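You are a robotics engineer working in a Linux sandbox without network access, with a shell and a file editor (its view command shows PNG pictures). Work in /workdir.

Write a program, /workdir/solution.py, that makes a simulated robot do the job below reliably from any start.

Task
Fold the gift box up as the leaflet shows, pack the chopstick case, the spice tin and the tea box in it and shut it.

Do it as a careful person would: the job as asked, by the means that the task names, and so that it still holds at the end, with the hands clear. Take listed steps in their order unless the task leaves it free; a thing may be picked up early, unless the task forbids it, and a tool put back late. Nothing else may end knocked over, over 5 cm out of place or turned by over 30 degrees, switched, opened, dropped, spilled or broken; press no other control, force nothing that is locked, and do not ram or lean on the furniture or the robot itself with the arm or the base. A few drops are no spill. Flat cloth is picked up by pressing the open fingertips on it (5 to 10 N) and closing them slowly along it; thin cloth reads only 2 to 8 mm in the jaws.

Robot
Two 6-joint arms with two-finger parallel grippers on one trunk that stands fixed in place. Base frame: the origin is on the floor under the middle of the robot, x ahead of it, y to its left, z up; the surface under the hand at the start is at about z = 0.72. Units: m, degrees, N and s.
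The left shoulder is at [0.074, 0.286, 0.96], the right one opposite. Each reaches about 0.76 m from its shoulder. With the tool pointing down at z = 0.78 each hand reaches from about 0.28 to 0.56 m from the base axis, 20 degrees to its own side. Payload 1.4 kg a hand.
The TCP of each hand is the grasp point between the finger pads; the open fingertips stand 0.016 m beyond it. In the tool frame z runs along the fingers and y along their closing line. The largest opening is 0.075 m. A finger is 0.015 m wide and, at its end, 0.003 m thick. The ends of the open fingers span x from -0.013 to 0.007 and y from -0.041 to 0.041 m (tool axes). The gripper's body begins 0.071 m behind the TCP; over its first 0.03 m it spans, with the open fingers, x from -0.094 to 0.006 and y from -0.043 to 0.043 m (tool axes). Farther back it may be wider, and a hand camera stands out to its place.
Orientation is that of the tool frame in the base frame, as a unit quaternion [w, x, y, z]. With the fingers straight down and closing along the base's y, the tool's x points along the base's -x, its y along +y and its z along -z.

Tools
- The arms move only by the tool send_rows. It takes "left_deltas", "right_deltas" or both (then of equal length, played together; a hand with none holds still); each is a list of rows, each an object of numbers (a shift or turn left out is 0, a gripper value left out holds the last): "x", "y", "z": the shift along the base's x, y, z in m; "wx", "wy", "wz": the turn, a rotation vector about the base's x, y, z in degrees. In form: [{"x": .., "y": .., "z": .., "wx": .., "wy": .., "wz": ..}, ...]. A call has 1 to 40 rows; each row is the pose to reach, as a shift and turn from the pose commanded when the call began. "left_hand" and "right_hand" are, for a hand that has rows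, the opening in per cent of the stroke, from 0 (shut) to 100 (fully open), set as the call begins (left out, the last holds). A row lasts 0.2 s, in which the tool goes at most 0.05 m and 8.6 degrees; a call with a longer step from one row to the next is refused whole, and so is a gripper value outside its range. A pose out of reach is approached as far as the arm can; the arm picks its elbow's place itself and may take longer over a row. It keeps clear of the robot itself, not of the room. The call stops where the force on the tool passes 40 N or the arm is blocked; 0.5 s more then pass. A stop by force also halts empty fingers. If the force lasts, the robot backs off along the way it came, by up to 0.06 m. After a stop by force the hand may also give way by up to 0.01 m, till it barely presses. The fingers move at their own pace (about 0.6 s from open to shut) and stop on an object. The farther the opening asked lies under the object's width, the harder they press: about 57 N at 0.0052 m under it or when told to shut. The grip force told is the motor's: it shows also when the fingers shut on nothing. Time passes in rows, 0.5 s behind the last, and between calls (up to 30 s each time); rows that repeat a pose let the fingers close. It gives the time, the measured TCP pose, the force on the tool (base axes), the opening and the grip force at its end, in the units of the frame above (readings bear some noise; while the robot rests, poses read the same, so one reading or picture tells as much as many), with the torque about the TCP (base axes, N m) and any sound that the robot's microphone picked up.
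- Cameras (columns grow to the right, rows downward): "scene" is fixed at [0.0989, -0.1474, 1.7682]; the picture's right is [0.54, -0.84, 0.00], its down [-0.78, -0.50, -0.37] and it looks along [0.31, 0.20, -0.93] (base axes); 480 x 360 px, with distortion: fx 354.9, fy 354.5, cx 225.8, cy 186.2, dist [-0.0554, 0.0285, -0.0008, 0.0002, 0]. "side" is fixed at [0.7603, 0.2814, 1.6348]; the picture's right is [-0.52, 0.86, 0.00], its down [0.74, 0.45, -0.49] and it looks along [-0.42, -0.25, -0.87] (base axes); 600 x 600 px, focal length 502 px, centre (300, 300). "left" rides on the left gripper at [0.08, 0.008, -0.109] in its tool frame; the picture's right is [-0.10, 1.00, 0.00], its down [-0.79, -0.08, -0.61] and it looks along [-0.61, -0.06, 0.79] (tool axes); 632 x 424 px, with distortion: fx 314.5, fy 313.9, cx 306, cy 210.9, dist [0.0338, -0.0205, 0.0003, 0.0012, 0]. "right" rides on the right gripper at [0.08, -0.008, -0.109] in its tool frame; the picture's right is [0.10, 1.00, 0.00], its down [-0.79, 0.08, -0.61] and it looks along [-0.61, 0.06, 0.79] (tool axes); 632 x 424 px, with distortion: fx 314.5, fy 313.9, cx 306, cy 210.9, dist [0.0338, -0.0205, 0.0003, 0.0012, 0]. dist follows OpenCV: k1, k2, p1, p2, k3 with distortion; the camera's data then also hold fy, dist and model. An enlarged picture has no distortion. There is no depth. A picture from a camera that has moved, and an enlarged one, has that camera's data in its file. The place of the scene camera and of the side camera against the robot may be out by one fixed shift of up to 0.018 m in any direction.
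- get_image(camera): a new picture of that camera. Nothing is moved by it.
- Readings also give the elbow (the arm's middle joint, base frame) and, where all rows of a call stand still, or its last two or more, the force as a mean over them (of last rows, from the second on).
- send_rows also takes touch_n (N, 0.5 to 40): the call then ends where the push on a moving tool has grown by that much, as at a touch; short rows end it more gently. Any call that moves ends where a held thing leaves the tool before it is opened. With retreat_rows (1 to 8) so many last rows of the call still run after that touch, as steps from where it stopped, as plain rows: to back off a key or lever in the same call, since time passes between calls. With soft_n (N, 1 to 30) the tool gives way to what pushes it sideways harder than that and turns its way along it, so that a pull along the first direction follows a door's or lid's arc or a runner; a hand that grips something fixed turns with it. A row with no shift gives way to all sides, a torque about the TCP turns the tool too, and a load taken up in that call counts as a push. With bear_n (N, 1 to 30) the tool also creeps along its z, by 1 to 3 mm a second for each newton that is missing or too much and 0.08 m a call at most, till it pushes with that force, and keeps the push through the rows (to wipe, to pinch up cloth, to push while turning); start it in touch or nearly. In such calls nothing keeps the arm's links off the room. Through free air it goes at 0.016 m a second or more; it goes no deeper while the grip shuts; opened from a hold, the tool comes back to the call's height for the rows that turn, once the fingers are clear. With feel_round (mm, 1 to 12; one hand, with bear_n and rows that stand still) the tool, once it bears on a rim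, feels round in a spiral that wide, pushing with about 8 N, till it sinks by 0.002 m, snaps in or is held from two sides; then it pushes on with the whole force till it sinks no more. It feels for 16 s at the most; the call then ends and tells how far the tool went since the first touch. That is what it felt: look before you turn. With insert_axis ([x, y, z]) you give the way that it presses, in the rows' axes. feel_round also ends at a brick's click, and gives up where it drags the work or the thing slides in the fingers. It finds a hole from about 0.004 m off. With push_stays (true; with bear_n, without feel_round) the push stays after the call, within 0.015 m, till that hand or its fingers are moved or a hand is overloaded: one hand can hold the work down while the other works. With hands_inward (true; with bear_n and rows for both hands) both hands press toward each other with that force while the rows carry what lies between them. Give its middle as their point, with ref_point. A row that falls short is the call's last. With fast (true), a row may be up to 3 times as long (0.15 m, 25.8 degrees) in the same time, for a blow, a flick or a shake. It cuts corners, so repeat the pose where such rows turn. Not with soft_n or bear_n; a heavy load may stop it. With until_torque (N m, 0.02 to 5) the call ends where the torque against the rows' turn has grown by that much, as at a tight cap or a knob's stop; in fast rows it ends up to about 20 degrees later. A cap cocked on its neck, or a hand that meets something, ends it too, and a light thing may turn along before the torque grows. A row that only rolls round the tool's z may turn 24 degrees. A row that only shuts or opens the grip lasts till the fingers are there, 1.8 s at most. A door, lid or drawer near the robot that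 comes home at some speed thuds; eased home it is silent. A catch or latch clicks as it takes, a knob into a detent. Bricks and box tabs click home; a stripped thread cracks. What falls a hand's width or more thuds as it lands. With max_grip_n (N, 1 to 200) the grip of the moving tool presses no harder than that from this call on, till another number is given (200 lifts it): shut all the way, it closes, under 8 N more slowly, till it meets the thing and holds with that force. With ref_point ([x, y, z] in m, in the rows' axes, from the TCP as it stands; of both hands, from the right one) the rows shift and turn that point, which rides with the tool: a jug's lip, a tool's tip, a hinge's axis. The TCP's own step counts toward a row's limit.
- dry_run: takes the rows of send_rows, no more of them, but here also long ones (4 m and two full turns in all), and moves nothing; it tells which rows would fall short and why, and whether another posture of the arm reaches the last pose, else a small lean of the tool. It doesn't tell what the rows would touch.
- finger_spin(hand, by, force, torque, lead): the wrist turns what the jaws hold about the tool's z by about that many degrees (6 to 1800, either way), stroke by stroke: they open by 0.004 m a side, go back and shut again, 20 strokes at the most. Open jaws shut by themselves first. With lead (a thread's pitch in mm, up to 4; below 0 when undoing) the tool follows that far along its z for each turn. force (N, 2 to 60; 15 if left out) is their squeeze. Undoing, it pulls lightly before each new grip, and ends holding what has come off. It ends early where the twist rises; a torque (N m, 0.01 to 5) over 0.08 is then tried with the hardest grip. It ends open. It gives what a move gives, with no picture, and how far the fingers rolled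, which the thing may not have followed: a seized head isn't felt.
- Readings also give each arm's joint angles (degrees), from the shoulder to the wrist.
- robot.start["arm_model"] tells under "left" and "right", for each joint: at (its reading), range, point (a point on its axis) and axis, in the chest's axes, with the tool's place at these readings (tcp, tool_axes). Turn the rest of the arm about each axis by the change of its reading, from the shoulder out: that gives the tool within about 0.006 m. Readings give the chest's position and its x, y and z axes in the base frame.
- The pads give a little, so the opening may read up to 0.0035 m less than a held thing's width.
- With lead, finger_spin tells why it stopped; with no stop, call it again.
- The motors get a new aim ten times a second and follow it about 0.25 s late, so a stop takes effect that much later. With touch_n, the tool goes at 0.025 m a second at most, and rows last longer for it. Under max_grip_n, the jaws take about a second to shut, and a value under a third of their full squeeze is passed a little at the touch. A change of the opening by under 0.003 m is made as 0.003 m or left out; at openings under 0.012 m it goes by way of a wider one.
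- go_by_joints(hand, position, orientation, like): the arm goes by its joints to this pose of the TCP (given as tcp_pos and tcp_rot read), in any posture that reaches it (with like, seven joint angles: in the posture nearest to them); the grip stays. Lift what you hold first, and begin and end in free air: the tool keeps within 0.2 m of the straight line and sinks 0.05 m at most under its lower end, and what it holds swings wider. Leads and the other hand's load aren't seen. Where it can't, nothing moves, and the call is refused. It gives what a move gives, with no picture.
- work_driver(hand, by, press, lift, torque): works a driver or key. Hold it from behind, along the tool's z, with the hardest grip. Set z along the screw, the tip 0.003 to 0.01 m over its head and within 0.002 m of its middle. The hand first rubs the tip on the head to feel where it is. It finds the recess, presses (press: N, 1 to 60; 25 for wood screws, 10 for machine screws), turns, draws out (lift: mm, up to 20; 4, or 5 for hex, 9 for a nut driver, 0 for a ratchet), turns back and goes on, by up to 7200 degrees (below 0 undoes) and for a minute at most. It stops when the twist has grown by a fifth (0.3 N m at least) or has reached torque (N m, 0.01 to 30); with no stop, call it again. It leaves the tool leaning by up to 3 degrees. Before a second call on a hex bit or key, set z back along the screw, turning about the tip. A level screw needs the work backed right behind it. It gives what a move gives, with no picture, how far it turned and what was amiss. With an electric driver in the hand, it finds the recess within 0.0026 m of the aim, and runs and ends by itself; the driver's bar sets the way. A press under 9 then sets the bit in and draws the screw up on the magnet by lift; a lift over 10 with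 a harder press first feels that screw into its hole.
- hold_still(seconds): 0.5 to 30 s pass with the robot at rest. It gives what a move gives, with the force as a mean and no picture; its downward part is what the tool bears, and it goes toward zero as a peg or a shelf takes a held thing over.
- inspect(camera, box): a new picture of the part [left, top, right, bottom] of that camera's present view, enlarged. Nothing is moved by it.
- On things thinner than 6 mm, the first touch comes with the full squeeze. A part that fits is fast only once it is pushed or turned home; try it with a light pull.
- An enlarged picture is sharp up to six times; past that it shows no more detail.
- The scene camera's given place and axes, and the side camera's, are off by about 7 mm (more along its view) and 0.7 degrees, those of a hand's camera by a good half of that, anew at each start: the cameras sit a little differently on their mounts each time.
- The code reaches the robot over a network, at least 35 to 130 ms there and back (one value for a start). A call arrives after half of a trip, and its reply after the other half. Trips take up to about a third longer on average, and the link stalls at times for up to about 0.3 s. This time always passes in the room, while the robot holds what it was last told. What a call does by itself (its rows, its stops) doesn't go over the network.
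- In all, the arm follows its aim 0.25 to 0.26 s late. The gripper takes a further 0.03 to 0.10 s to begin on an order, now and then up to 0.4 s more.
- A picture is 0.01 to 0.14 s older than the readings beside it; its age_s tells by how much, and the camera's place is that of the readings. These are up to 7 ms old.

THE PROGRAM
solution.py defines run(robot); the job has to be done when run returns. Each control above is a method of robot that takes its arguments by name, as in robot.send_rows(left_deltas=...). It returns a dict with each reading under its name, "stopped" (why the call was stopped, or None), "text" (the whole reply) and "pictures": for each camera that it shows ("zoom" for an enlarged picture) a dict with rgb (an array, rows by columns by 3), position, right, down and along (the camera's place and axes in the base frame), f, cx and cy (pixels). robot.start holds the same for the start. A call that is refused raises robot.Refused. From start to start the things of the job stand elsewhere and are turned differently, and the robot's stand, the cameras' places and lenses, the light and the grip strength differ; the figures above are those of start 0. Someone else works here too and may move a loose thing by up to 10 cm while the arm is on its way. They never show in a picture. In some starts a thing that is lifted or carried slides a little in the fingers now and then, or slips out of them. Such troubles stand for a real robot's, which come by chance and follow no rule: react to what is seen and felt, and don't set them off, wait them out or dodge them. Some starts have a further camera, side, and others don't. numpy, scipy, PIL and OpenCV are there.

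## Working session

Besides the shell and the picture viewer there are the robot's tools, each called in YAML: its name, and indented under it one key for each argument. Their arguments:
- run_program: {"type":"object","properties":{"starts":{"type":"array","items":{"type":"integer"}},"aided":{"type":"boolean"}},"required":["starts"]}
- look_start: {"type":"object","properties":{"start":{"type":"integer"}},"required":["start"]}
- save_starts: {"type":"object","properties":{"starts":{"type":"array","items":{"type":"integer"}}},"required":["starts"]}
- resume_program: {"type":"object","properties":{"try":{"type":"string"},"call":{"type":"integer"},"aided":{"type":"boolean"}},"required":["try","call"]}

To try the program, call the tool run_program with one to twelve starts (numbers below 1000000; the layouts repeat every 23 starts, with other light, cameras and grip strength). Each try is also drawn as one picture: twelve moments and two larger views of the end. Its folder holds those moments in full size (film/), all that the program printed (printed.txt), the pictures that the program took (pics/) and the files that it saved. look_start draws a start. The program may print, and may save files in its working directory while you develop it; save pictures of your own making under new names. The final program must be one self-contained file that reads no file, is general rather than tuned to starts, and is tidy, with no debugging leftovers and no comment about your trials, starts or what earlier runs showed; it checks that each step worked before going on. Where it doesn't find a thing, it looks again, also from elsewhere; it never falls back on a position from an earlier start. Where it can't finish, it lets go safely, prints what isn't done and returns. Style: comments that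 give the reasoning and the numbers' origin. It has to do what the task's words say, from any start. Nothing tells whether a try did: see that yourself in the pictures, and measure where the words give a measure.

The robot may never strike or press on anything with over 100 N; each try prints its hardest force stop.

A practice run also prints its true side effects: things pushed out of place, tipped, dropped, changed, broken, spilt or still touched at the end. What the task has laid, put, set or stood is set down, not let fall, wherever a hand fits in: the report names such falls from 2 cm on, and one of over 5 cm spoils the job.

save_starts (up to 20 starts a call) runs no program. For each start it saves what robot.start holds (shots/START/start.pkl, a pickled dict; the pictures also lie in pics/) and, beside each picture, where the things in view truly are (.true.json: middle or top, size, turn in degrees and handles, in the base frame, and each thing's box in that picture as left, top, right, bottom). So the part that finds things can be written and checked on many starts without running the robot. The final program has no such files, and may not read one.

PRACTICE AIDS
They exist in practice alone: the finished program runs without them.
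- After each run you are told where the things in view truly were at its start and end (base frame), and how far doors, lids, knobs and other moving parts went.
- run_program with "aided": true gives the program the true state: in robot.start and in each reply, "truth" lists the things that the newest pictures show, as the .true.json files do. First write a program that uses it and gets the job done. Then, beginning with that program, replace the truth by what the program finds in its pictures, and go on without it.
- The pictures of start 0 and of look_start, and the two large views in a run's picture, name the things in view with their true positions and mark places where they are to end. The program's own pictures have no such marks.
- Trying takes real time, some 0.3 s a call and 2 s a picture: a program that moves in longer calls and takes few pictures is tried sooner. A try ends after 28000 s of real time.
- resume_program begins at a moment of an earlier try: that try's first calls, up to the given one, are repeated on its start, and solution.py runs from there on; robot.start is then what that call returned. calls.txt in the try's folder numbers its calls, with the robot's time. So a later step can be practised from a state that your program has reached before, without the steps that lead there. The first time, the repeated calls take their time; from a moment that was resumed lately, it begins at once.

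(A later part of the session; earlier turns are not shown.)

run_program:
  starts: [0,4,8,9,14,16,17,21]
  aided: true

```text
start 0: the program ran to its end; ended at 93 s after 50 calls; force stops 0; side effects: none; picture: runs/068_start0/film.png
truly, at the start (base frame, m): gift box middle [0.45, -0.078, 0.721], turned 14.0 degrees; chopstick case middle [0.241, 0.301, 0.728], turned 122.0 degrees; gift box inside top [0.449, -0.075, 0.722], turned 14.0 degrees; spice tin middle [0.323, -0.272, 0.729], turned -18.0 degrees; tea box middle [0.417, -0.412, 0.729], turned -19.0 degrees; gift box left lid wing middle [0.306, 0.066, 0.721], turned to 0.0 degrees (shut 90.0, open 0.0); gift box left back ear middle [0.32, -0.022, 0.721], turned to 0.0 degrees (shut 90.0, open 0.0); gift box lid middle [0.409, 0.09, 0.721], turned to -0.0 degrees (shut 90.0, open 0.0); gift box left front ear middle [0.36, -0.188, 0.721], turned to -0.0 degrees (shut 90.0, open 0.0); gift box left wall top middle [0.299, -0.115, 0.721], turned to 0.0 degrees (shut 90.0, open 0.0); gift box left outer wall middle [0.331, -0.107, 0.721], turned to -0.0 degrees (shut 90.0, open 0.0); gift box back wall middle [0.429, 0.006, 0.721], turned to -0.0 degrees (shut 90.0, open 0.0); gift box left inner wall middle [0.267, -0.123, 0.721], turned to 0.0 degrees (shut 90.0, open 0.0); gift box tuck flap middle [0.389, 0.17, 0.721], turned to -0.0 degrees (shut 90.0, open 0.0); gift box front wall middle [0.471, -0.163, 0.721], turned to 0.0 degrees (shut 90.0, open 0.0); gift box right lid wing middle [0.512, 0.116, 0.721], turned to 0.0 degrees (shut 90.0, open 0.0)
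truly, at the end (base frame, m): gift box middle [0.45, -0.078, 0.721], turned 14.0 degrees; chopstick case middle [0.241, 0.301, 0.728], turned 122.0 degrees; gift box inside top [0.449, -0.075, 0.722], turned 14.0 degrees; spice tin middle [0.323, -0.272, 0.729], turned -18.0 degrees; tea box middle [0.417, -0.412, 0.729], turned -19.0 degrees; gift box tuck flap middle [0.389, 0.17, 0.721], turned to -0.0 degrees (shut 90.0, open 0.0); gift box left front ear middle [0.36, -0.188, 0.721], turned to -0.0 degrees (shut 90.0, open 0.0); gift box left lid wing middle [0.306, 0.066, 0.721], turned to 0.0 degrees (shut 90.0, open 0.0); gift box front wall middle [0.471, -0.163, 0.721], turned to 0.0 degrees (shut 90.0, open 0.0); gift box lid middle [0.409, 0.09, 0.721], turned to -0.0 degrees (shut 90.0, open 0.0); gift box left outer wall middle [0.331, -0.107, 0.721], turned to -0.0 degrees (shut 90.0, open 0.0); gift box left wall top middle [0.299, -0.115, 0.721], turned to 0.0 degrees (shut 90.0, open 0.0); gift box right front ear middle [0.58, -0.135, 0.721], turned to -0.0 degrees (shut 90.0, open 0.0); gift box left inner wall middle [0.267, -0.123, 0.721], turned to 0.0 degrees (shut 90.0, open 0.0); gift box right lid wing middle [0.512, 0.116, 0.721], turned to 0.0 degrees (shut 90.0, open 0.0); gift box left back ear middle [0.32, -0.022, 0.721], turned to 0.0 degrees (shut 90.0, open 0.0)
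truly, parts that move: gift box left lid wing turns from 90 (shut) to 0 (open) degrees: 0 at the start, 0 to 0 on the way, 0 at the end; gift box left back ear turns from 90 (shut) to 0 (open) degrees: 0 at the start, 0 to 0 on the way, 0 at the end; gift box lid turns from 90 (shut) to 0 (open) degrees: -0 at the start, -0 to -0 on the way, -0 at the end; gift box left front ear turns from 90 (shut) to 0 (open) degrees: -0 at the start, -0 to -0 on the way, -0 at the end; gift box left wall top turns from 90 (shut) to 0 (open) degrees: 0 at the start, 0 to 0 on the way, 0 at the end; gift box left outer wall turns from 90 (shut) to 0 (open) degrees: -0 at the start, -0 to -0 on the way, -0 at the end; gift box back wall turns from 90 (shut) to 0 (open) degrees: -0 at the start, -0 to -0 on the way, -0 at the end; gift box left inner wall turns from 90 (shut) to 0 (open) degrees: 0 at the start, 0 to 0 on the way, 0 at the end

start 4: the program ran to its end; ended at 92 s after 50 calls; force stops 0; side effects: none; picture: runs/068_start4/film.png
truly, at the start (base frame, m): gift box middle [0.332, 0.069, 0.721], turned -90.0 degrees; chopstick case middle [0.431, 0.337, 0.728], turned 170.0 degrees; gift box inside top [0.336, 0.069, 0.722], turned -90.0 degrees; spice tin middle [0.288, -0.252, 0.729], turned 9.0 degrees; tea box middle [0.471, -0.228, 0.729], turned 17.0 degrees; gift box right inner wall middle [0.332, -0.119, 0.721], turned to 0.0 degrees (shut 90.0, open 0.0); gift box right wall top middle [0.332, -0.087, 0.721], turned to 0.0 degrees (shut 90.0, open 0.0); gift box right outer wall middle [0.332, -0.053, 0.721], turned to -0.0 degrees (shut 90.0, open 0.0); gift box left outer wall middle [0.333, 0.191, 0.721], turned to -0.0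 degrees (shut 90.0, open 0.0); gift box left back ear middle [0.418, 0.182, 0.721], turned to 0.0 degrees (shut 90.0, open 0.0); gift box back wall middle [0.419, 0.068, 0.721], turned to -0.0 degrees (shut 90.0, open 0.0); gift box right front ear middle [0.247, -0.044, 0.721], turned to -0.0 degrees (shut 90.0, open 0.0); gift box left wall top middle [0.333, 0.224, 0.721], turned to 0.0 degrees (shut 90.0, open 0.0); gift box right back ear middle [0.417, -0.045, 0.721], turned to 0.0 degrees (shut 90.0, open 0.0); gift box left front ear middle [0.247, 0.182, 0.721], turned to -0.0 degrees (shut 90.0, open 0.0); gift box front wall middle [0.246, 0.069, 0.721], turned to 0.0 degrees (shut 90.0, open 0.0)
truly, at the end (base frame, m): gift box middle [0.332, 0.069, 0.721], turned -90.0 degrees; chopstick case middle [0.431, 0.337, 0.728], turned 170.0 degrees; gift box inside top [0.336, 0.069, 0.722], turned -90.0 degrees; spice tin middle [0.288, -0.252, 0.729], turned 9.0 degrees; tea box middle [0.471, -0.228, 0.729], turned 17.0 degrees; gift box left inner wall middle [0.333, 0.257, 0.721], turned to 0.0 degrees (shut 90.0, open 0.0); gift box left wall top middle [0.333, 0.224, 0.721], turned to 0.0 degrees (shut 90.0, open 0.0); gift box left back ear middle [0.418, 0.182, 0.721], turned to 0.0 degrees (shut 90.0, open 0.0); gift box left outer wall middle [0.333, 0.191, 0.721], turned to -0.0 degrees (shut 90.0, open 0.0); gift box left lid wing middle [0.507, 0.174, 0.721], turned to 0.0 degrees (shut 90.0, open 0.0); gift box right inner wall middle [0.332, -0.119, 0.721], turned to 0.0 degrees (shut 90.0, open 0.0); gift box right back ear middle [0.417, -0.045, 0.721], turned to 0.0 degrees (shut 90.0, open 0.0); gift box right lid wing middle [0.506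, -0.038, 0.721], turned to 0.0 degrees (shut 90.0, open 0.0); gift box right wall top middle [0.332, -0.087, 0.721], turned to 0.0 degrees (shut 90.0, open 0.0); gift box right outer wall middle [0.332, -0.053, 0.721], turned to -0.0 degrees (shut 90.0, open 0.0); gift box left front ear middle [0.247, 0.182, 0.721], turned to -0.0 degrees (shut 90.0, open 0.0)
truly, parts that move: gift box right inner wall turns from 90 (shut) to 0 (open) degrees: 0 at the start, 0 to 0 on the way, 0 at the end; gift box right wall top turns from 90 (shut) to 0 (open) degrees: 0 at the start, 0 to 0 on the way, 0 at the end; gift box right outer wall turns from 90 (shut) to 0 (open) degrees: -0 at the start, -0 to -0 on the way, -0 at the end; gift box left outer wall turns from 90 (shut) to 0 (open) degrees: -0 at the start, -0 to -0 on the way, -0 at the end; gift box left back ear turns from 90 (shut) to 0 (open) degrees: 0 at the start, 0 to 0 on the way, 0 at the end; gift box back wall turns from 90 (shut) to 0 (open) degrees: -0 at the start, -0 to -0 on the way, -0 at the end; gift box right front ear turns from 90 (shut) to 0 (open) degrees: -0 at the start, -0 to -0 on the way, -0 at the end; gift box left wall top turns from 90 (shut) to 0 (open) degrees: 0 at the start, 0 to 0 on the way, 0 at the end

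start 8: the program ran to its end; ended at 91 s after 51 calls; force stops 0; side effects: none; picture: runs/068_start8/film.png
truly, at the start (base frame, m): gift box middle [0.478, 0.076, 0.721], turned -72.0 degrees; chopstick case middle [0.542, 0.48, 0.728], turned -37.0 degrees; gift box inside top [0.482, 0.078, 0.722], turned -72.0 degrees; spice tin middle [0.408, -0.256, 0.729], turned -64.0 degrees; tea box middle [0.666, -0.179, 0.729], turned 104.0 degrees; gift box right front ear middle [0.431, -0.057, 0.721], turned to -0.0 degrees (shut 90.0, open 0.0); gift box front wall middle [0.395, 0.05, 0.721], turned to 0.0 degrees (shut 90.0, open 0.0); gift box right outer wall middle [0.515, -0.04, 0.721], turned to -0.0 degrees (shut 90.0, open 0.0); gift box right wall top middle [0.525, -0.072, 0.721], turned to 0.0 degrees (shut 90.0, open 0.0); gift box right inner wall middle [0.535, -0.103, 0.721], turned to 0.0 degrees (shut 90.0, open 0.0); gift box left front ear middle [0.363, 0.159, 0.721], turned to -0.0 degrees (shut 90.0, open 0.0); gift box left wall top middle [0.431, 0.225, 0.721], turned to 0.0 degrees (shut 90.0, open 0.0); gift box left inner wall middle [0.421, 0.256, 0.721], turned to 0.0 degrees (shut 90.0, open 0.0); gift box left outer wall middle [0.441, 0.193, 0.721], turned to -0.0 degrees (shut 90.0, open 0.0); gift box right back ear middle [0.594, -0.006, 0.721], turned to 0.0 degrees (shut 90.0, open 0.0); gift box back wall middle [0.561, 0.103, 0.721], turned to -0.0 degrees (shut 90.0, open 0.0)
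truly, at the end (base frame, m): gift box middle [0.478, 0.076, 0.721], turned -72.0 degrees; chopstick case middle [0.542, 0.48, 0.728], turned -37.0 degrees; gift box inside top [0.482, 0.078, 0.722], turned -72.0 degrees; spice tin middle [0.408, -0.256, 0.729], turned -64.0 degrees; tea box middle [0.666, -0.179, 0.729], turned 104.0 degrees; gift box right inner wall middle [0.535, -0.103, 0.721], turned to 0.0 degrees (shut 90.0, open 0.0); gift box right wall top middle [0.525, -0.072, 0.721], turned to 0.0 degrees (shut 90.0, open 0.0); gift box right outer wall middle [0.515, -0.04, 0.721], turned to -0.0 degrees (shut 90.0, open 0.0); gift box right back ear middle [0.594, -0.006, 0.721], turned to 0.0 degrees (shut 90.0, open 0.0); gift box right front ear middle [0.431, -0.057, 0.721], turned to -0.0 degrees (shut 90.0, open 0.0); gift box right lid wing middle [0.676, 0.028, 0.721], turned to 0.0 degrees (shut 90.0, open 0.0); gift box left inner wall middle [0.421, 0.256, 0.721], turned to 0.0 degrees (shut 90.0, open 0.0); gift box left wall top middle [0.431, 0.225, 0.721], turned to 0.0 degrees (shut 90.0, open 0.0); gift box left back ear middle [0.525, 0.21, 0.721], turned to 0.0 degrees (shut 90.0, open 0.0); gift box left lid wing middle [0.612, 0.23, 0.721], turned to 0.0 degrees (shut 90.0, open 0.0); gift box left outer wall middle [0.441, 0.193, 0.721], turned to -0.0 degrees (shut 90.0, open 0.0)
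truly, parts that move: gift box right front ear turns from 90 (shut) to 0 (open) degrees: -0 at the start, -0 to -0 on the way, -0 at the end; gift box front wall turns from 90 (shut) to 0 (open) degrees: 0 at the start, 0 to 0 on the way, 0 at the end; gift box right outer wall turns from 90 (shut) to 0 (open) degrees: -0 at the start, -0 to -0 on the way, -0 at the end; gift box right wall top turns from 90 (shut) to 0 (open) degrees: 0 at the start, 0 to 0 on the way, 0 at the end; gift box right inner wall turns from 90 (shut) to 0 (open) degrees: 0 at the start, 0 to 0 on the way, 0 at the end; gift box left front ear turns from 90 (shut) to 0 (open) degrees: -0 at the start, -0 to -0 on the way, -0 at the end; gift box left wall top turns from 90 (shut) to 0 (open) degrees: 0 at the start, 0 to 0 on the way, 0 at the end; gift box left inner wall turns from 90 (shut) to 0 (open) degrees: 0 at the start, 0 to 0 on the way, 0 at the end

start 9: the program ran to its end; ended at 89 s after 51 calls; force stops 0; side effects: none; picture: runs/068_start9/film.png
truly, at the start (base frame, m): gift box middle [0.379, 0.047, 0.721], turned -126.0 degrees; chopstick case middle [0.343, 0.406, 0.728], turned 27.0 degrees; gift box inside top [0.382, 0.045, 0.722], turned -126.0 degrees; spice tin middle [0.344, -0.327, 0.729], turned -81.0 degrees; tea box middle [0.45, -0.306, 0.729], turned 99.0 degrees; gift box left front ear middle [0.377, 0.189, 0.721], turned to -0.0 degrees (shut 90.0, open 0.0); gift box front wall middle [0.309, 0.098, 0.721], turned to 0.0 degrees (shut 90.0, open 0.0); gift box left outer wall middle [0.451, 0.146, 0.721], turned to -0.0 degrees (shut 90.0, open 0.0); gift box right back ear middle [0.381, -0.095, 0.721], turned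 to 0.0 degrees (shut 90.0, open 0.0); gift box left wall top middle [0.471, 0.172, 0.721], turned to 0.0 degrees (shut 90.0, open 0.0); gift box right inner wall middle [0.268, -0.105, 0.721], turned to 0.0 degrees (shut 90.0, open 0.0); gift box right lid wing middle [0.457, -0.141, 0.721], turned to 0.0 degrees (shut 90.0, open 0.0); gift box right wall top middle [0.287, -0.078, 0.721], turned to 0.0 degrees (shut 90.0, open 0.0); gift box right outer wall middle [0.307, -0.052, 0.721], turned to -0.0 degrees (shut 90.0, open 0.0); gift box left inner wall middle [0.49, 0.199, 0.721], turned to 0.0 degrees (shut 90.0, open 0.0); gift box left back ear middle [0.515, 0.088, 0.721], turned to 0.0 degrees (shut 90.0, open 0.0)
truly, at the end (base frame, m): gift box middle [0.379, 0.047, 0.721], turned -126.0 degrees; chopstick case middle [0.343, 0.406, 0.728], turned 27.0 degrees; gift box inside top [0.382, 0.045, 0.722], turned -126.0 degrees; spice tin middle [0.344, -0.327, 0.729], turned -81.0 degrees; tea box middle [0.45, -0.306, 0.729], turned 99.0 degrees; gift box right lid wing middle [0.457, -0.141, 0.721], turned to 0.0 degrees (shut 90.0, open 0.0); gift box left front ear middle [0.377, 0.189, 0.721], turned to -0.0 degrees (shut 90.0, open 0.0); gift box right back ear middle [0.381, -0.095, 0.721], turned to 0.0 degrees (shut 90.0, open 0.0); gift box tuck flap middle [0.586, -0.104, 0.721], turned to -0.0 degrees (shut 90.0, open 0.0); gift box left inner wall middle [0.49, 0.199, 0.721], turned to 0.0 degrees (shut 90.0, open 0.0); gift box lid middle [0.519, -0.055, 0.721], turned to -0.0 degrees (shut 90.0, open 0.0); gift box left wall top middle [0.471, 0.172, 0.721], turned to 0.0 degrees (shut 90.0, open 0.0); gift box right inner wall middle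 [0.268, -0.105, 0.721], turned to 0.0 degrees (shut 90.0, open 0.0); gift box right wall top middle [0.287, -0.078, 0.721], turned to 0.0 degrees (shut 90.0, open 0.0); gift box left outer wall middle [0.451, 0.146, 0.721], turned to -0.0 degrees (shut 90.0, open 0.0); gift box right outer wall middle [0.307, -0.052, 0.721], turned to -0.0 degrees (shut 90.0, open 0.0)
truly, parts that move: gift box left front ear turns from 90 (shut) to 0 (open) degrees: -0 at the start, -0 to -0 on the way, -0 at the end; gift box front wall turns from 90 (shut) to 0 (open) degrees: 0 at the start, 0 to 0 on the way, 0 at the end; gift box left outer wall turns from 90 (shut) to 0 (open) degrees: -0 at the start, -0 to -0 on the way, -0 at the end; gift box right back ear turns from 90 (shut) to 0 (open) degrees: 0 at the start, 0 to 0 on the way, 0 at the end; gift box left wall top turns from 90 (shut) to 0 (open) degrees: 0 at the start, 0 to 0 on the way, 0 at the end; gift box right inner wall turns from 90 (shut) to 0 (open) degrees: 0 at the start, 0 to 0 on the way, 0 at the end; gift box right lid wing turns from 90 (shut) to 0 (open) degrees: 0 at the start, 0 to 0 on the way, 0 at the end; gift box right wall top turns from 90 (shut) to 0 (open) degrees: 0 at the start, 0 to 0 on the way, 0 at the end

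start 14: the program ran to its end; ended at 91 s after 50 calls; force stops 0; side effects: none; picture: runs/068_start14/film.png
truly, at the start (base frame, m): gift box middle [0.49, 0.027, 0.721], turned 40.0 degrees; chopstick case middle [0.591, 0.422, 0.728], turned 3.0 degrees; gift box inside top [0.487, 0.03, 0.722], turned 40.0 degrees; spice tin middle [0.582, -0.237, 0.729], turned -108.0 degrees; tea box middle [0.685, -0.31, 0.729], turned 72.0 degrees; gift box left lid wing middle [0.296, 0.092, 0.721], turned to 0.0 degrees (shut 90.0, open 0.0); gift box lid middle [0.378, 0.159, 0.721], turned to -0.0 degrees (shut 90.0, open 0.0); gift box left back ear middle [0.348, 0.019, 0.721], turned to 0.0 degrees (shut 90.0, open 0.0); gift box back wall middle [0.433, 0.094, 0.721], turned to -0.0 degrees (shut 90.0, open 0.0); gift box tuck flap middle [0.325, 0.222, 0.721], turned to -0.0 degrees (shut 90.0, open 0.0); gift box left outer wall middle [0.396, -0.052, 0.721], turned to -0.0 degrees (shut 90.0, open 0.0); gift box left wall top middle [0.371, -0.073, 0.721], turned to -0.0 degrees (shut 90.0, open 0.0); gift box right lid wing middle [0.458, 0.228, 0.721], turned to 0.0 degrees (shut 90.0, open 0.0); gift box left inner wall middle [0.346, -0.094, 0.721], turned to -0.0 degrees (shut 90.0, open 0.0); gift box right back ear middle [0.521, 0.165, 0.721], turned to 0.0 degrees (shut 90.0, open 0.0); gift box left front ear middle [0.458, -0.111, 0.721], turned to -0.0 degrees (shut 90.0, open 0.0)
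truly, at the end (base frame, m): gift box middle [0.49, 0.027, 0.721], turned 40.0 degrees; chopstick case middle [0.591, 0.422, 0.728], turned 3.0 degrees; gift box inside top [0.487, 0.03, 0.722], turned 40.0 degrees; spice tin middle [0.582, -0.237, 0.729], turned -108.0 degrees; tea box middle [0.685, -0.31, 0.729], turned 72.0 degrees; gift box right lid wing middle [0.458, 0.228, 0.721], turned to 0.0 degrees (shut 90.0, open 0.0); gift box right back ear middle [0.521, 0.165, 0.721], turned to 0.0 degrees (shut 90.0, open 0.0); gift box left front ear middle [0.458, -0.111, 0.721], turned to -0.0 degrees (shut 90.0, open 0.0); gift box right inner wall middle [0.633, 0.148, 0.721], turned to 0.0 degrees (shut 90.0, open 0.0); gift box front wall middle [0.545, -0.039, 0.721], turned to 0.0 degrees (shut 90.0, open 0.0); gift box right wall top middle [0.608, 0.127, 0.721], turned to -0.0 degrees (shut 90.0, open 0.0); gift box tuck flap middle [0.325, 0.222, 0.721], turned to -0.0 degrees (shut 90.0, open 0.0); gift box lid middle [0.378, 0.159, 0.721], turned to -0.0 degrees (shut 90.0, open 0.0); gift box right outer wall middle [0.583, 0.105, 0.721], turned to -0.0 degrees (shut 90.0, open 0.0); gift box back wall middle [0.433, 0.094, 0.721], turned to -0.0 degrees (shut 90.0, open 0.0); gift box leaflet middle [0.884, -0.063, 0.853], turned -104.0 degrees
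truly, parts that move: gift box left lid wing turns from 90 (shut) to 0 (open) degrees: 0 at the start, 0 to 0 on the way, 0 at the end; gift box lid turns from 90 (shut) to 0 (open) degrees: -0 at the start, -0 to -0 on the way, -0 at the end; gift box left back ear turns from 90 (shut) to 0 (open) degrees: 0 at the start, 0 to 0 on the way, 0 at the end; gift box back wall turns from 90 (shut) to 0 (open) degrees: -0 at the start, -0 to -0 on the way, -0 at the end; gift box tuck flap turns from 90 (shut) to 0 (open) degrees: -0 at the start, -0 to -0 on the way, -0 at the end; gift box left outer wall turns from 90 (shut) to 0 (open) degrees: -0 at the start, -0 to -0 on the way, -0 at the end; gift box left wall top turns from 90 (shut) to 0 (open) degrees: -0 at the start, -0 to -0 on the way, -0 at the end; gift box right lid wing turns from 90 (shut) to 0 (open) degrees: 0 at the start, 0 to 0 on the way, 0 at the end

start 16: the program ran to its end; ended at 86 s after 50 calls; force stops 0; side effects: none; picture: runs/068_start16/film.png
truly, at the start (base frame, m): gift box middle [0.444, -0.075, 0.721], turned 44.0 degrees; chopstick case middle [0.449, 0.325, 0.728], turned -9.0 degrees; gift box inside top [0.442, -0.072, 0.722], turned 44.0 degrees; spice tin middle [0.435, -0.403, 0.729], turned -22.0 degrees; tea box middle [0.526, -0.336, 0.729], turned -86.0 degrees; gift box tuck flap middle [0.268, 0.11, 0.721], turned to -0.0 degrees (shut 90.0, open 0.0); gift box left inner wall middle [0.308, -0.205, 0.721], turned to 0.0 degrees (shut 90.0, open 0.0); gift box lid middle [0.325, 0.05, 0.721], turned to -0.0 degrees (shut 90.0, open 0.0); gift box left wall top middle [0.332, -0.182, 0.721], turned to 0.0 degrees (shut 90.0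, open 0.0); gift box left front ear middle [0.421, -0.215, 0.721], turned to -0.0 degrees (shut 90.0, open 0.0); gift box left outer wall middle [0.356, -0.159, 0.721], turned to -0.0 degrees (shut 90.0, open 0.0); gift box left lid wing middle [0.248, -0.022, 0.721], turned to 0.0 degrees (shut 90.0, open 0.0); gift box back wall middle [0.384, -0.012, 0.721], turned to -0.0 degrees (shut 90.0, open 0.0); gift box right lid wing middle [0.401, 0.124, 0.721], turned to 0.0 degrees (shut 90.0, open 0.0); gift box left back ear middle [0.303, -0.091, 0.721], turned to 0.0 degrees (shut 90.0, open 0.0); gift box front wall middle [0.504, -0.138, 0.721], turned to 0.0 degrees (shut 90.0, open 0.0)
truly, at the end (base frame, m): gift box middle [0.444, -0.075, 0.721], turned 44.0 degrees; chopstick case middle [0.449, 0.325, 0.728], turned -9.0 degrees; gift box inside top [0.442, -0.072, 0.722], turned 44.0 degrees; spice tin middle [0.435, -0.403, 0.729], turned -22.0 degrees; tea box middle [0.526, -0.336, 0.729], turned -86.0 degrees; gift box left front ear middle [0.421, -0.215, 0.721], turned to -0.0 degrees (shut 90.0, open 0.0); gift box front wall middle [0.504, -0.138, 0.721], turned to 0.0 degrees (shut 90.0, open 0.0); gift box right lid wing middle [0.401, 0.124, 0.721], turned to 0.0 degrees (shut 90.0, open 0.0); gift box left outer wall middle [0.356, -0.159, 0.721], turned to -0.0 degrees (shut 90.0, open 0.0); gift box left wall top middle [0.332, -0.182, 0.721], turned to 0.0 degrees (shut 90.0, open 0.0); gift box left inner wall middle [0.308, -0.205, 0.721], turned to 0.0 degrees (shut 90.0, open 0.0); gift box right back ear middle [0.467, 0.065, 0.721], turned to 0.0 degrees (shut 90.0, open 0.0); gift box tuck flap middle [0.268, 0.11, 0.721], turned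 to -0.0 degrees (shut 90.0, open 0.0); gift box right front ear middle [0.585, -0.059, 0.721], turned to -0.0 degrees (shut 90.0, open 0.0); gift box right inner wall middle [0.58, 0.055, 0.721], turned to 0.0 degrees (shut 90.0, open 0.0); gift box lid middle [0.325, 0.05, 0.721], turned to -0.0 degrees (shut 90.0, open 0.0)
truly, parts that move: gift box tuck flap turns from 90 (shut) to 0 (open) degrees: -0 at the start, -0 to -0 on the way, -0 at the end; gift box left inner wall turns from 90 (shut) to 0 (open) degrees: 0 at the start, 0 to 0 on the way, 0 at the end; gift box lid turns from 90 (shut) to 0 (open) degrees: -0 at the start, -0 to -0 on the way, -0 at the end; gift box left wall top turns from 90 (shut) to 0 (open) degrees: 0 at the start, 0 to 0 on the way, 0 at the end; gift box left front ear turns from 90 (shut) to 0 (open) degrees: -0 at the start, -0 to -0 on the way, -0 at the end; gift box left outer wall turns from 90 (shut) to 0 (open) degrees: -0 at the start, -0 to -0 on the way, -0 at the end; gift box left lid wing turns from 90 (shut) to 0 (open) degrees: 0 at the start, 0 to 0 on the way, 0 at the end; gift box back wall turns from 90 (shut) to 0 (open) degrees: -0 at the start, -0 to -0 on the way, -0 at the end

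start 17: the program ran to its end; ended at 85 s after 50 calls; force stops 0; side effects: none; picture: runs/068_start17/film.png
truly, at the start (base frame, m): gift box middle [0.356, -0.08, 0.721], turned -104.0 degrees; chopstick case middle [0.443, 0.253, 0.728], turned 35.0 degrees; gift box inside top [0.36, -0.081, 0.722], turned -104.0 degrees; spice tin middle [0.333, -0.368, 0.729], turned 173.0 degrees; tea box middle [0.506, -0.264, 0.731], turned 145.0 degrees; gift box left front ear middle [0.301, 0.05, 0.721], turned to -0.0 degrees (shut 90.0, open 0.0); gift box right inner wall middle [0.311, -0.263, 0.721], turned to 0.0 degrees (shut 90.0, open 0.0); gift box left wall top middle [0.394, 0.071, 0.721], turned to 0.0 degrees (shut 90.0, open 0.0); gift box left outer wall middle [0.386, 0.039, 0.721], turned to -0.0 degrees (shut 90.0, open 0.0); gift box left inner wall middle [0.402, 0.103, 0.721], turned to 0.0 degrees (shut 90.0, open 0.0); gift box right wall top middle [0.319, -0.231, 0.721], turned to 0.0 degrees (shut 90.0, open 0.0); gift box right back ear middle [0.412, -0.21, 0.721], turned to 0.0 degrees (shut 90.0, open 0.0); gift box right outer wall middle [0.327, -0.198, 0.721], turned to 0.0 degrees (shut 90.0, open 0.0); gift box front wall middle [0.272, -0.059, 0.721], turned to 0.0 degrees (shut 90.0, open 0.0); gift box left back ear middle [0.466, 0.009, 0.721], turned to 0.0 degrees (shut 90.0, open 0.0); gift box right lid wing middle [0.5, -0.224, 0.721], turned to -0.0 degrees (shut 90.0, open 0.0)
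truly, at the end (base frame, m): gift box middle [0.356, -0.08, 0.721], turned -104.0 degrees; chopstick case middle [0.443, 0.253, 0.728], turned 35.0 degrees; gift box inside top [0.36, -0.081, 0.722], turned -104.0 degrees; spice tin middle [0.333, -0.368, 0.729], turned 173.0 degrees; tea box middle [0.506, -0.264, 0.731], turned 145.0 degrees; gift box right lid wing middle [0.5, -0.224, 0.721], turned to -0.0 degrees (shut 90.0, open 0.0); gift box right back ear middle [0.412, -0.21, 0.721], turned to 0.0 degrees (shut 90.0, open 0.0); gift box lid middle [0.524, -0.121, 0.721], turned to -0.0 degrees (shut 90.0, open 0.0); gift box left inner wall middle [0.402, 0.103, 0.721], turned to 0.0 degrees (shut 90.0, open 0.0); gift box tuck flap middle [0.605, -0.141, 0.721], turned to -0.0 degrees (shut 90.0, open 0.0); gift box back wall middle [0.441, -0.101, 0.721], turned to -0.0 degrees (shut 90.0, open 0.0); gift box right wall top middle [0.319, -0.231, 0.721], turned to 0.0 degrees (shut 90.0, open 0.0); gift box right outer wall middle [0.327, -0.198, 0.721], turned to 0.0 degrees (shut 90.0, open 0.0); gift box right inner wall middle [0.311, -0.263, 0.721], turned to 0.0 degrees (shut 90.0, open 0.0); gift box left wall top middle [0.394, 0.071, 0.721], turned to 0.0 degrees (shut 90.0, open 0.0); gift box left outer wall middle [0.386, 0.039, 0.721], turned to -0.0 degrees (shut 90.0, open 0.0)
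truly, parts that move: gift box left front ear turns from 90 (shut) to 0 (open) degrees: -0 at the start, -0 to -0 on the way, -0 at the end; gift box right inner wall turns from 90 (shut) to 0 (open) degrees: 0 at the start, 0 to 0 on the way, 0 at the end; gift box left wall top turns from 90 (shut) to 0 (open) degrees: 0 at the start, 0 to 0 on the way, 0 at the end; gift box left outer wall turns from 90 (shut) to 0 (open) degrees: -0 at the start, -0 to -0 on the way, -0 at the end; gift box left inner wall turns from 90 (shut) to 0 (open) degrees: 0 at the start, 0 to 0 on the way, 0 at the end; gift box right wall top turns from 90 (shut) to 0 (open) degrees: 0 at the start, 0 to 0 on the way, 0 at the end; gift box right back ear turns from 90 (shut) to 0 (open) degrees: 0 at the start, 0 to 0 on the way, 0 at the end; gift box right outer wall turns from 90 (shut) to 0 (open) degrees: 0 at the start, 0 to 0 on the way, 0 at the end

start 21: the program ran to its end; ended at 96 s after 51 calls; force stops 0; side effects: none; picture: runs/068_start21/film.png
truly, at the start (base frame, m): gift box middle [0.54, 0.059, 0.721], turned 128.0 degrees; chopstick case middle [0.501, 0.291, 0.728], turned -93.0 degrees; gift box inside top [0.536, 0.057, 0.722], turned 128.0 degrees; spice tin middle [0.696, -0.336, 0.729], turned -138.0 degrees; tea box middle [0.465, -0.262, 0.729], turned 93.0 degrees; gift box right back ear middle [0.403, 0.097, 0.721], turned to 0.0 degrees (shut 90.0, open 0.0); gift box right lid wing middle [0.337, 0.037, 0.721], turned to 0.0 degrees (shut 90.0, open 0.0); gift box right inner wall middle [0.425, 0.208, 0.721], turned to 0.0 degrees (shut 90.0, open 0.0); gift box right wall top middle [0.445, 0.182, 0.721],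 turned to 0.0 degrees (shut 90.0, open 0.0); gift box right outer wall middle [0.465, 0.156, 0.721], turned to -0.0 degrees (shut 90.0, open 0.0); gift box lid middle [0.403, -0.046, 0.721], turned to -0.0 degrees (shut 90.0, open 0.0); gift box back wall middle [0.471, 0.006, 0.721], turned to -0.0 degrees (shut 90.0, open 0.0); gift box tuck flap middle [0.337, -0.097, 0.721], turned to -0.0 degrees (shut 90.0, open 0.0); gift box right front ear middle [0.538, 0.201, 0.721], turned to -0.0 degrees (shut 90.0, open 0.0); gift box front wall middle [0.608, 0.112, 0.721], turned to 0.0 degrees (shut 90.0, open 0.0); gift box left lid wing middle [0.467, -0.131, 0.721], turned to 0.0 degrees (shut 90.0, open 0.0)
truly, at the end (base frame, m): gift box middle [0.54, 0.059, 0.721], turned 128.0 degrees; chopstick case middle [0.501, 0.291, 0.728], turned -93.0 degrees; gift box inside top [0.536, 0.057, 0.722], turned 128.0 degrees; spice tin middle [0.696, -0.336, 0.729], turned -138.0 degrees; tea box middle [0.465, -0.262, 0.729], turned 93.0 degrees; gift box right front ear middle [0.538, 0.201, 0.721], turned to -0.0 degrees (shut 90.0, open 0.0); gift box right inner wall middle [0.425, 0.208, 0.721], turned to 0.0 degrees (shut 90.0, open 0.0); gift box right wall top middle [0.445, 0.182, 0.721], turned to 0.0 degrees (shut 90.0, open 0.0); gift box left lid wing middle [0.467, -0.131, 0.721], turned to 0.0 degrees (shut 90.0, open 0.0); gift box right outer wall middle [0.465, 0.156, 0.721], turned to -0.0 degrees (shut 90.0, open 0.0); gift box left back ear middle [0.541, -0.082, 0.721], turned to 0.0 degrees (shut 90.0, open 0.0); gift box tuck flap middle [0.337, -0.097, 0.721], turned to -0.0 degrees (shut 90.0, open 0.0); gift box right back ear middle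 [0.403, 0.097, 0.721], turned to 0.0 degrees (shut 90.0, open 0.0); gift box front wall middle [0.608, 0.112, 0.721], turned to 0.0 degrees (shut 90.0, open 0.0); gift box lid middle [0.403, -0.046, 0.721], turned to -0.0 degrees (shut 90.0, open 0.0); gift box left inner wall middle [0.655, -0.09, 0.721], turned to 0.0 degrees (shut 90.0, open 0.0)
truly, parts that move: gift box right back ear turns from 90 (shut) to 0 (open) degrees: 0 at the start, 0 to 0 on the way, 0 at the end; gift box right lid wing turns from 90 (shut) to 0 (open) degrees: 0 at the start, 0 to 0 on the way, 0 at the end; gift box right inner wall turns from 90 (shut) to 0 (open) degrees: 0 at the start, 0 to 0 on the way, 0 at the end; gift box right wall top turns from 90 (shut) to 0 (open) degrees: 0 at the start, 0 to 0 on the way, 0 at the end; gift box right outer wall turns from 90 (shut) to 0 (open) degrees: -0 at the start, -0 to -0 on the way, -0 at the end; gift box lid turns from 90 (shut) to 0 (open) degrees: -0 at the start, -0 to -0 on the way, -0 at the end; gift box back wall turns from 90 (shut) to 0 (open) degrees: -0 at the start, -0 to -0 on the way, -0 at the end; gift box tuck flap turns from 90 (shut) to 0 (open) degrees: -0 at the start, -0 to -0 on the way, -0 at the end
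```

```bash
cd /workdir; for r in $(ls runs | tail -8); do echo $r; grep -v "^sight" runs/$r/out.txt | grep -v "^#.*e\[" | cut -c1-210; grep "^sight" runs/$r/out.txt | awk '{printf "%s/%s ",$2,$3}'; echo; done
```

```text
068_start0
08:36:44
#21 locate 388 0.97 err [0. 0. 0.]
cal left [0.4 0.8 -0.4 0.9 2.3 1.3 8.9 9.7 -3.1 -0.3 -1.6 -0.4 -1.4 -3.6 -3.2 0.2 0.3 0.3] [2.1 2.2 1.3 3.1 2. 2.9 2.6 2.9] 0.10 0.01
#39 locate 389 0.97 err [0.2 0.1 0.1]
cal right [0. 0.7 0.2 1.8 1. 3.2 12.6 10.1 -2.9 0.2 -1.7 0. -2.2 0.7 7.2 -0. -0.1 0.1] [1.5 1.7 2. 2.9 2.7 2.9 1.6 2.9] 0.00 0.00
CHECKPOINT cal 39 t=79 08:38:02
[17.2 -63.6 56.4]
139/0.96 161/0.91 145/0.90 219/0.94 128/0.92 222/0.98 245/0.89 120/0.90 125/0.95 176/0.95 209/0.90 159/0.90 180/0.89 194/0.93 153/0.93 109/0.98 
068_start14
08:36:27
#21 locate 388 0.97 err [0. 0. 0.]
cal left [0. -0.1 0.5 -1.8 0.3 -1.7 -21.5 -0.4 -1.2 -0. -1. -0. -2. 0.4 -5.9 -0.4 -0.2 -0. ] [3.4 2.7 1.7 1.7 1.9 2.1 3.3 1.4] 0.12 0.01
#39 locate 389 0.97 err [0. 0. -0.2]
cal right [0.1 0.2 0.4 1.7 0.2 -0.7 -9.2 2.2 -3.3 0.1 -1.3 0.1 2.8 1.5 -2.4 -0. -0.1 -0.3] [3.3 2.3 1.3 1.6 4. 1.1 1.4 1.4] 0.02 0.01
CHECKPOINT cal 39 t=78 08:37:46
[29.6 -54.4 65.6]
229/0.94 199/0.81 113/0.91 166/0.94 114/0.86 153/0.97 162/0.74 127/0.88 125/0.95 269/0.96 190/0.90 160/0.89 211/0.93 142/0.86 193/0.96 173/0.91 
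068_start16
08:36:45
#21 locate 409 0.96 err [0. -0. 0.]
cal left [0.2 0.9 -0.4 3.4 -1. 1.8 14.4 10.8 -5.6 -0.5 -1.3 -0.2 -0.9 0.8 -0.7 0.1 -0. 0. ] [3.1 1.8 4.1 2.4 2.2 1.5 1.7 1.9] 0.19 0.01
#39 locate 413 0.97 err [0.2 -0.1 -0. ]
cal right [0.2 0.2 -0.3 -3. 3.1 -3.6 -16.3 11.5 1.8 0.2 -0.5 0.2 0.9 -2.3 1.5 0. 0.1 -0.1] [3. 1.8 3.1 3. 1.5 1.4 1.3 0.9] 0.01 0.01
CHECKPOINT cal 39 t=75 08:37:59
[19.6 -64.4 54. ]
146/0.94 174/0.96 170/0.91 181/0.95 165/0.93 211/0.91 178/0.79 113/0.96 106/0.95 180/0.97 214/0.96 195/0.96 126/0.90 161/0.84 188/0.91 153/0.94 
068_start17
08:36:27
#21 locate 366 0.92 err [0. 0. 0.]
cal left [0.4 0.5 0.2 4.2 2.3 0.5 -6.9 -0.8 -3.6 -0.2 -1.3 -0.4 -1.6 -4.2 -3.7 0.2 -0.3 -0.2] [2.1 3.5 2.3 2. 2.3 1.8 2.6 1.8] 0.03 0.02
#39 locate 367 0.92 err [0.3 -0. 0. ]
cal right [0.1 0.7 -0.1 1.9 0.8 -0.9 -18.9 2. -4.4 -0. -1.5 0.1 -0.5 0.7 1.1 -0.2 -0.3 -0.2] [1.6 1.7 2.4 1.5 1.4 2.4 2.1 2. ] 0.00 0.00
CHECKPOINT cal 39 t=74 08:37:44
[19.6 -64.8 54.4]
179/0.89 249/0.92 215/0.84 167/0.81 180/0.81 175/0.87 218/0.89 145/0.83 169/0.86 124/0.93 186/0.79 217/0.94 138/0.78 116/0.86 145/0.84 182/0.89 
068_start21
08:36:47
#22 locate 413 0.97 err [-0. 0. 0.]
cal left [0.9 -0.1 0.1 0.8 2.2 2.4 5.5 -5. -3.2 -0.4 -0.9 -0.9 -0.5 -3.2 8.1 0.2 0.1 0.1] [2. 2.1 2.5 1.9 2.8 1.4 1.5 1.7] 0.13 0.00
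#40 locate 413 0.97 err [-0. -0. 0.]
cal right [-0.4 -0. 0.1 -1.5 -0.2 -0.9 -12.2 -4. -2.3 0.1 -1.1 -0.4 0.6 -0.2 -1.4 0.2 -0.1 -0.1] [2. 1.2 2. 1. 1.6 3.4 3.2 1.3] 0.01 0.00
CHECKPOINT cal 40 t=81 08:38:08
[31.2 -65.6 54. ]
239/0.94 206/0.93 191/0.90 109/0.91 227/0.98 230/0.88 180/0.89 213/0.90 113/0.89 158/0.91 223/0.92 280/0.94 250/0.95 112/0.82 142/0.88 232/0.89 
068_start4
08:36:28
#21 locate 385 0.96 err [-0. -0. 0.]
cal left [-0.6 0.3 0.5 -6.3 -2.7 -0.8 -32.3 -1.4 3.6 0. -1.2 0.6 4.3 3.4 -8.3 -0.2 0.5 0.2] [1.3 2.4 1.7 2.7 1.5 2. 1.6 1.4] 0.11 0.01
#39 locate 384 0.96 err [-0.1 -0.1 0. ]
cal right [-0.2 0.3 0.3 1.9 -1.2 3.5 3.5 -3.5 -1.5 0.4 -1.1 -0.2 -3.4 1.1 -1.9 -0.2 -0.4 -0.1] [1.9 2.2 2.1 2.1 1.7 0.8 1.6 1.9] 0.00 0.01
CHECKPOINT cal 39 t=80 08:37:46
[16. -59.2 59.6]
130/0.86 230/0.91 186/0.90 184/0.94 208/0.91 201/0.86 145/0.94 223/0.91 155/0.97 206/0.95 157/0.89 176/0.93 213/0.98 255/0.95 145/0.91 230/0.97 
068_start8
08:36:27
#21 locate 390 0.97 err [0. 0. 0.]
cal left [0.3 0.5 0.8 1.3 -0.1 -1.6 14. 21.8 -1.4 -0.2 -1.5 -0.3 -2.7 1.1 -3.9 0.4 0.1 0.3] [1.4 1.2 2. 2.5 1.2 2.3 1.5 1. ] 0.05 0.01
#40 locate 390 0.97 err [-0. -0. 0.]
cal right [-0.2 0.3 -0.4 -2. -1. 2. -9. 17.5 1.1 0.2 -0.8 -0.2 3.8 -1.1 -9.1 0.2 0.5 0.2] [1.6 1.2 1.7 3. 2.5 1.5 1.9 1.3] 0.01 0.00
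CHECKPOINT cal 40 t=78 08:37:47
[32. -51.6 66.4]
261/0.93 213/0.94 153/0.96 211/0.90 201/0.90 172/0.94 191/0.89 247/0.92 170/0.88 201/0.94 205/0.89 275/0.92 239/0.96 195/0.94 164/0.92 138/0.96 
068_start9
08:36:47
#22 locate 386 0.96 err [0. 0. 0.]
cal left [-0.2 0.1 0.6 0.6 0.5 -3. 10.8 -3.1 -0.2 -0.1 -1.1 0.2 3.4 0.3 -2.8 0.2 -0.1 -0.2] [2.1 1.2 1.3 1.3 1.2 0.9 0.9 2. ] 0.03 0.01
#40 locate 386 0.96 err [0.1 -0.1 -0.1]
cal right [0.3 0.4 -0.1 0.8 0.5 -2.7 13.3 3.2 -1.7 0.2 -0.9 0.3 1.4 2.2 -3.4 0.2 0.1 -0.1] [2.6 0.8 1.3 1.1 1.9 1.3 2.7 1.3] 0.00 0.00
CHECKPOINT cal 40 t=79 08:38:06
[16.8 -54.4 63.6]
205/0.90 203/0.94 204/0.95 219/0.96 233/0.96 138/0.98 173/0.84 225/0.98 139/0.96 230/0.96 164/0.98 163/0.92 217/0.89 192/0.95 183/0.96 252/0.96 
```

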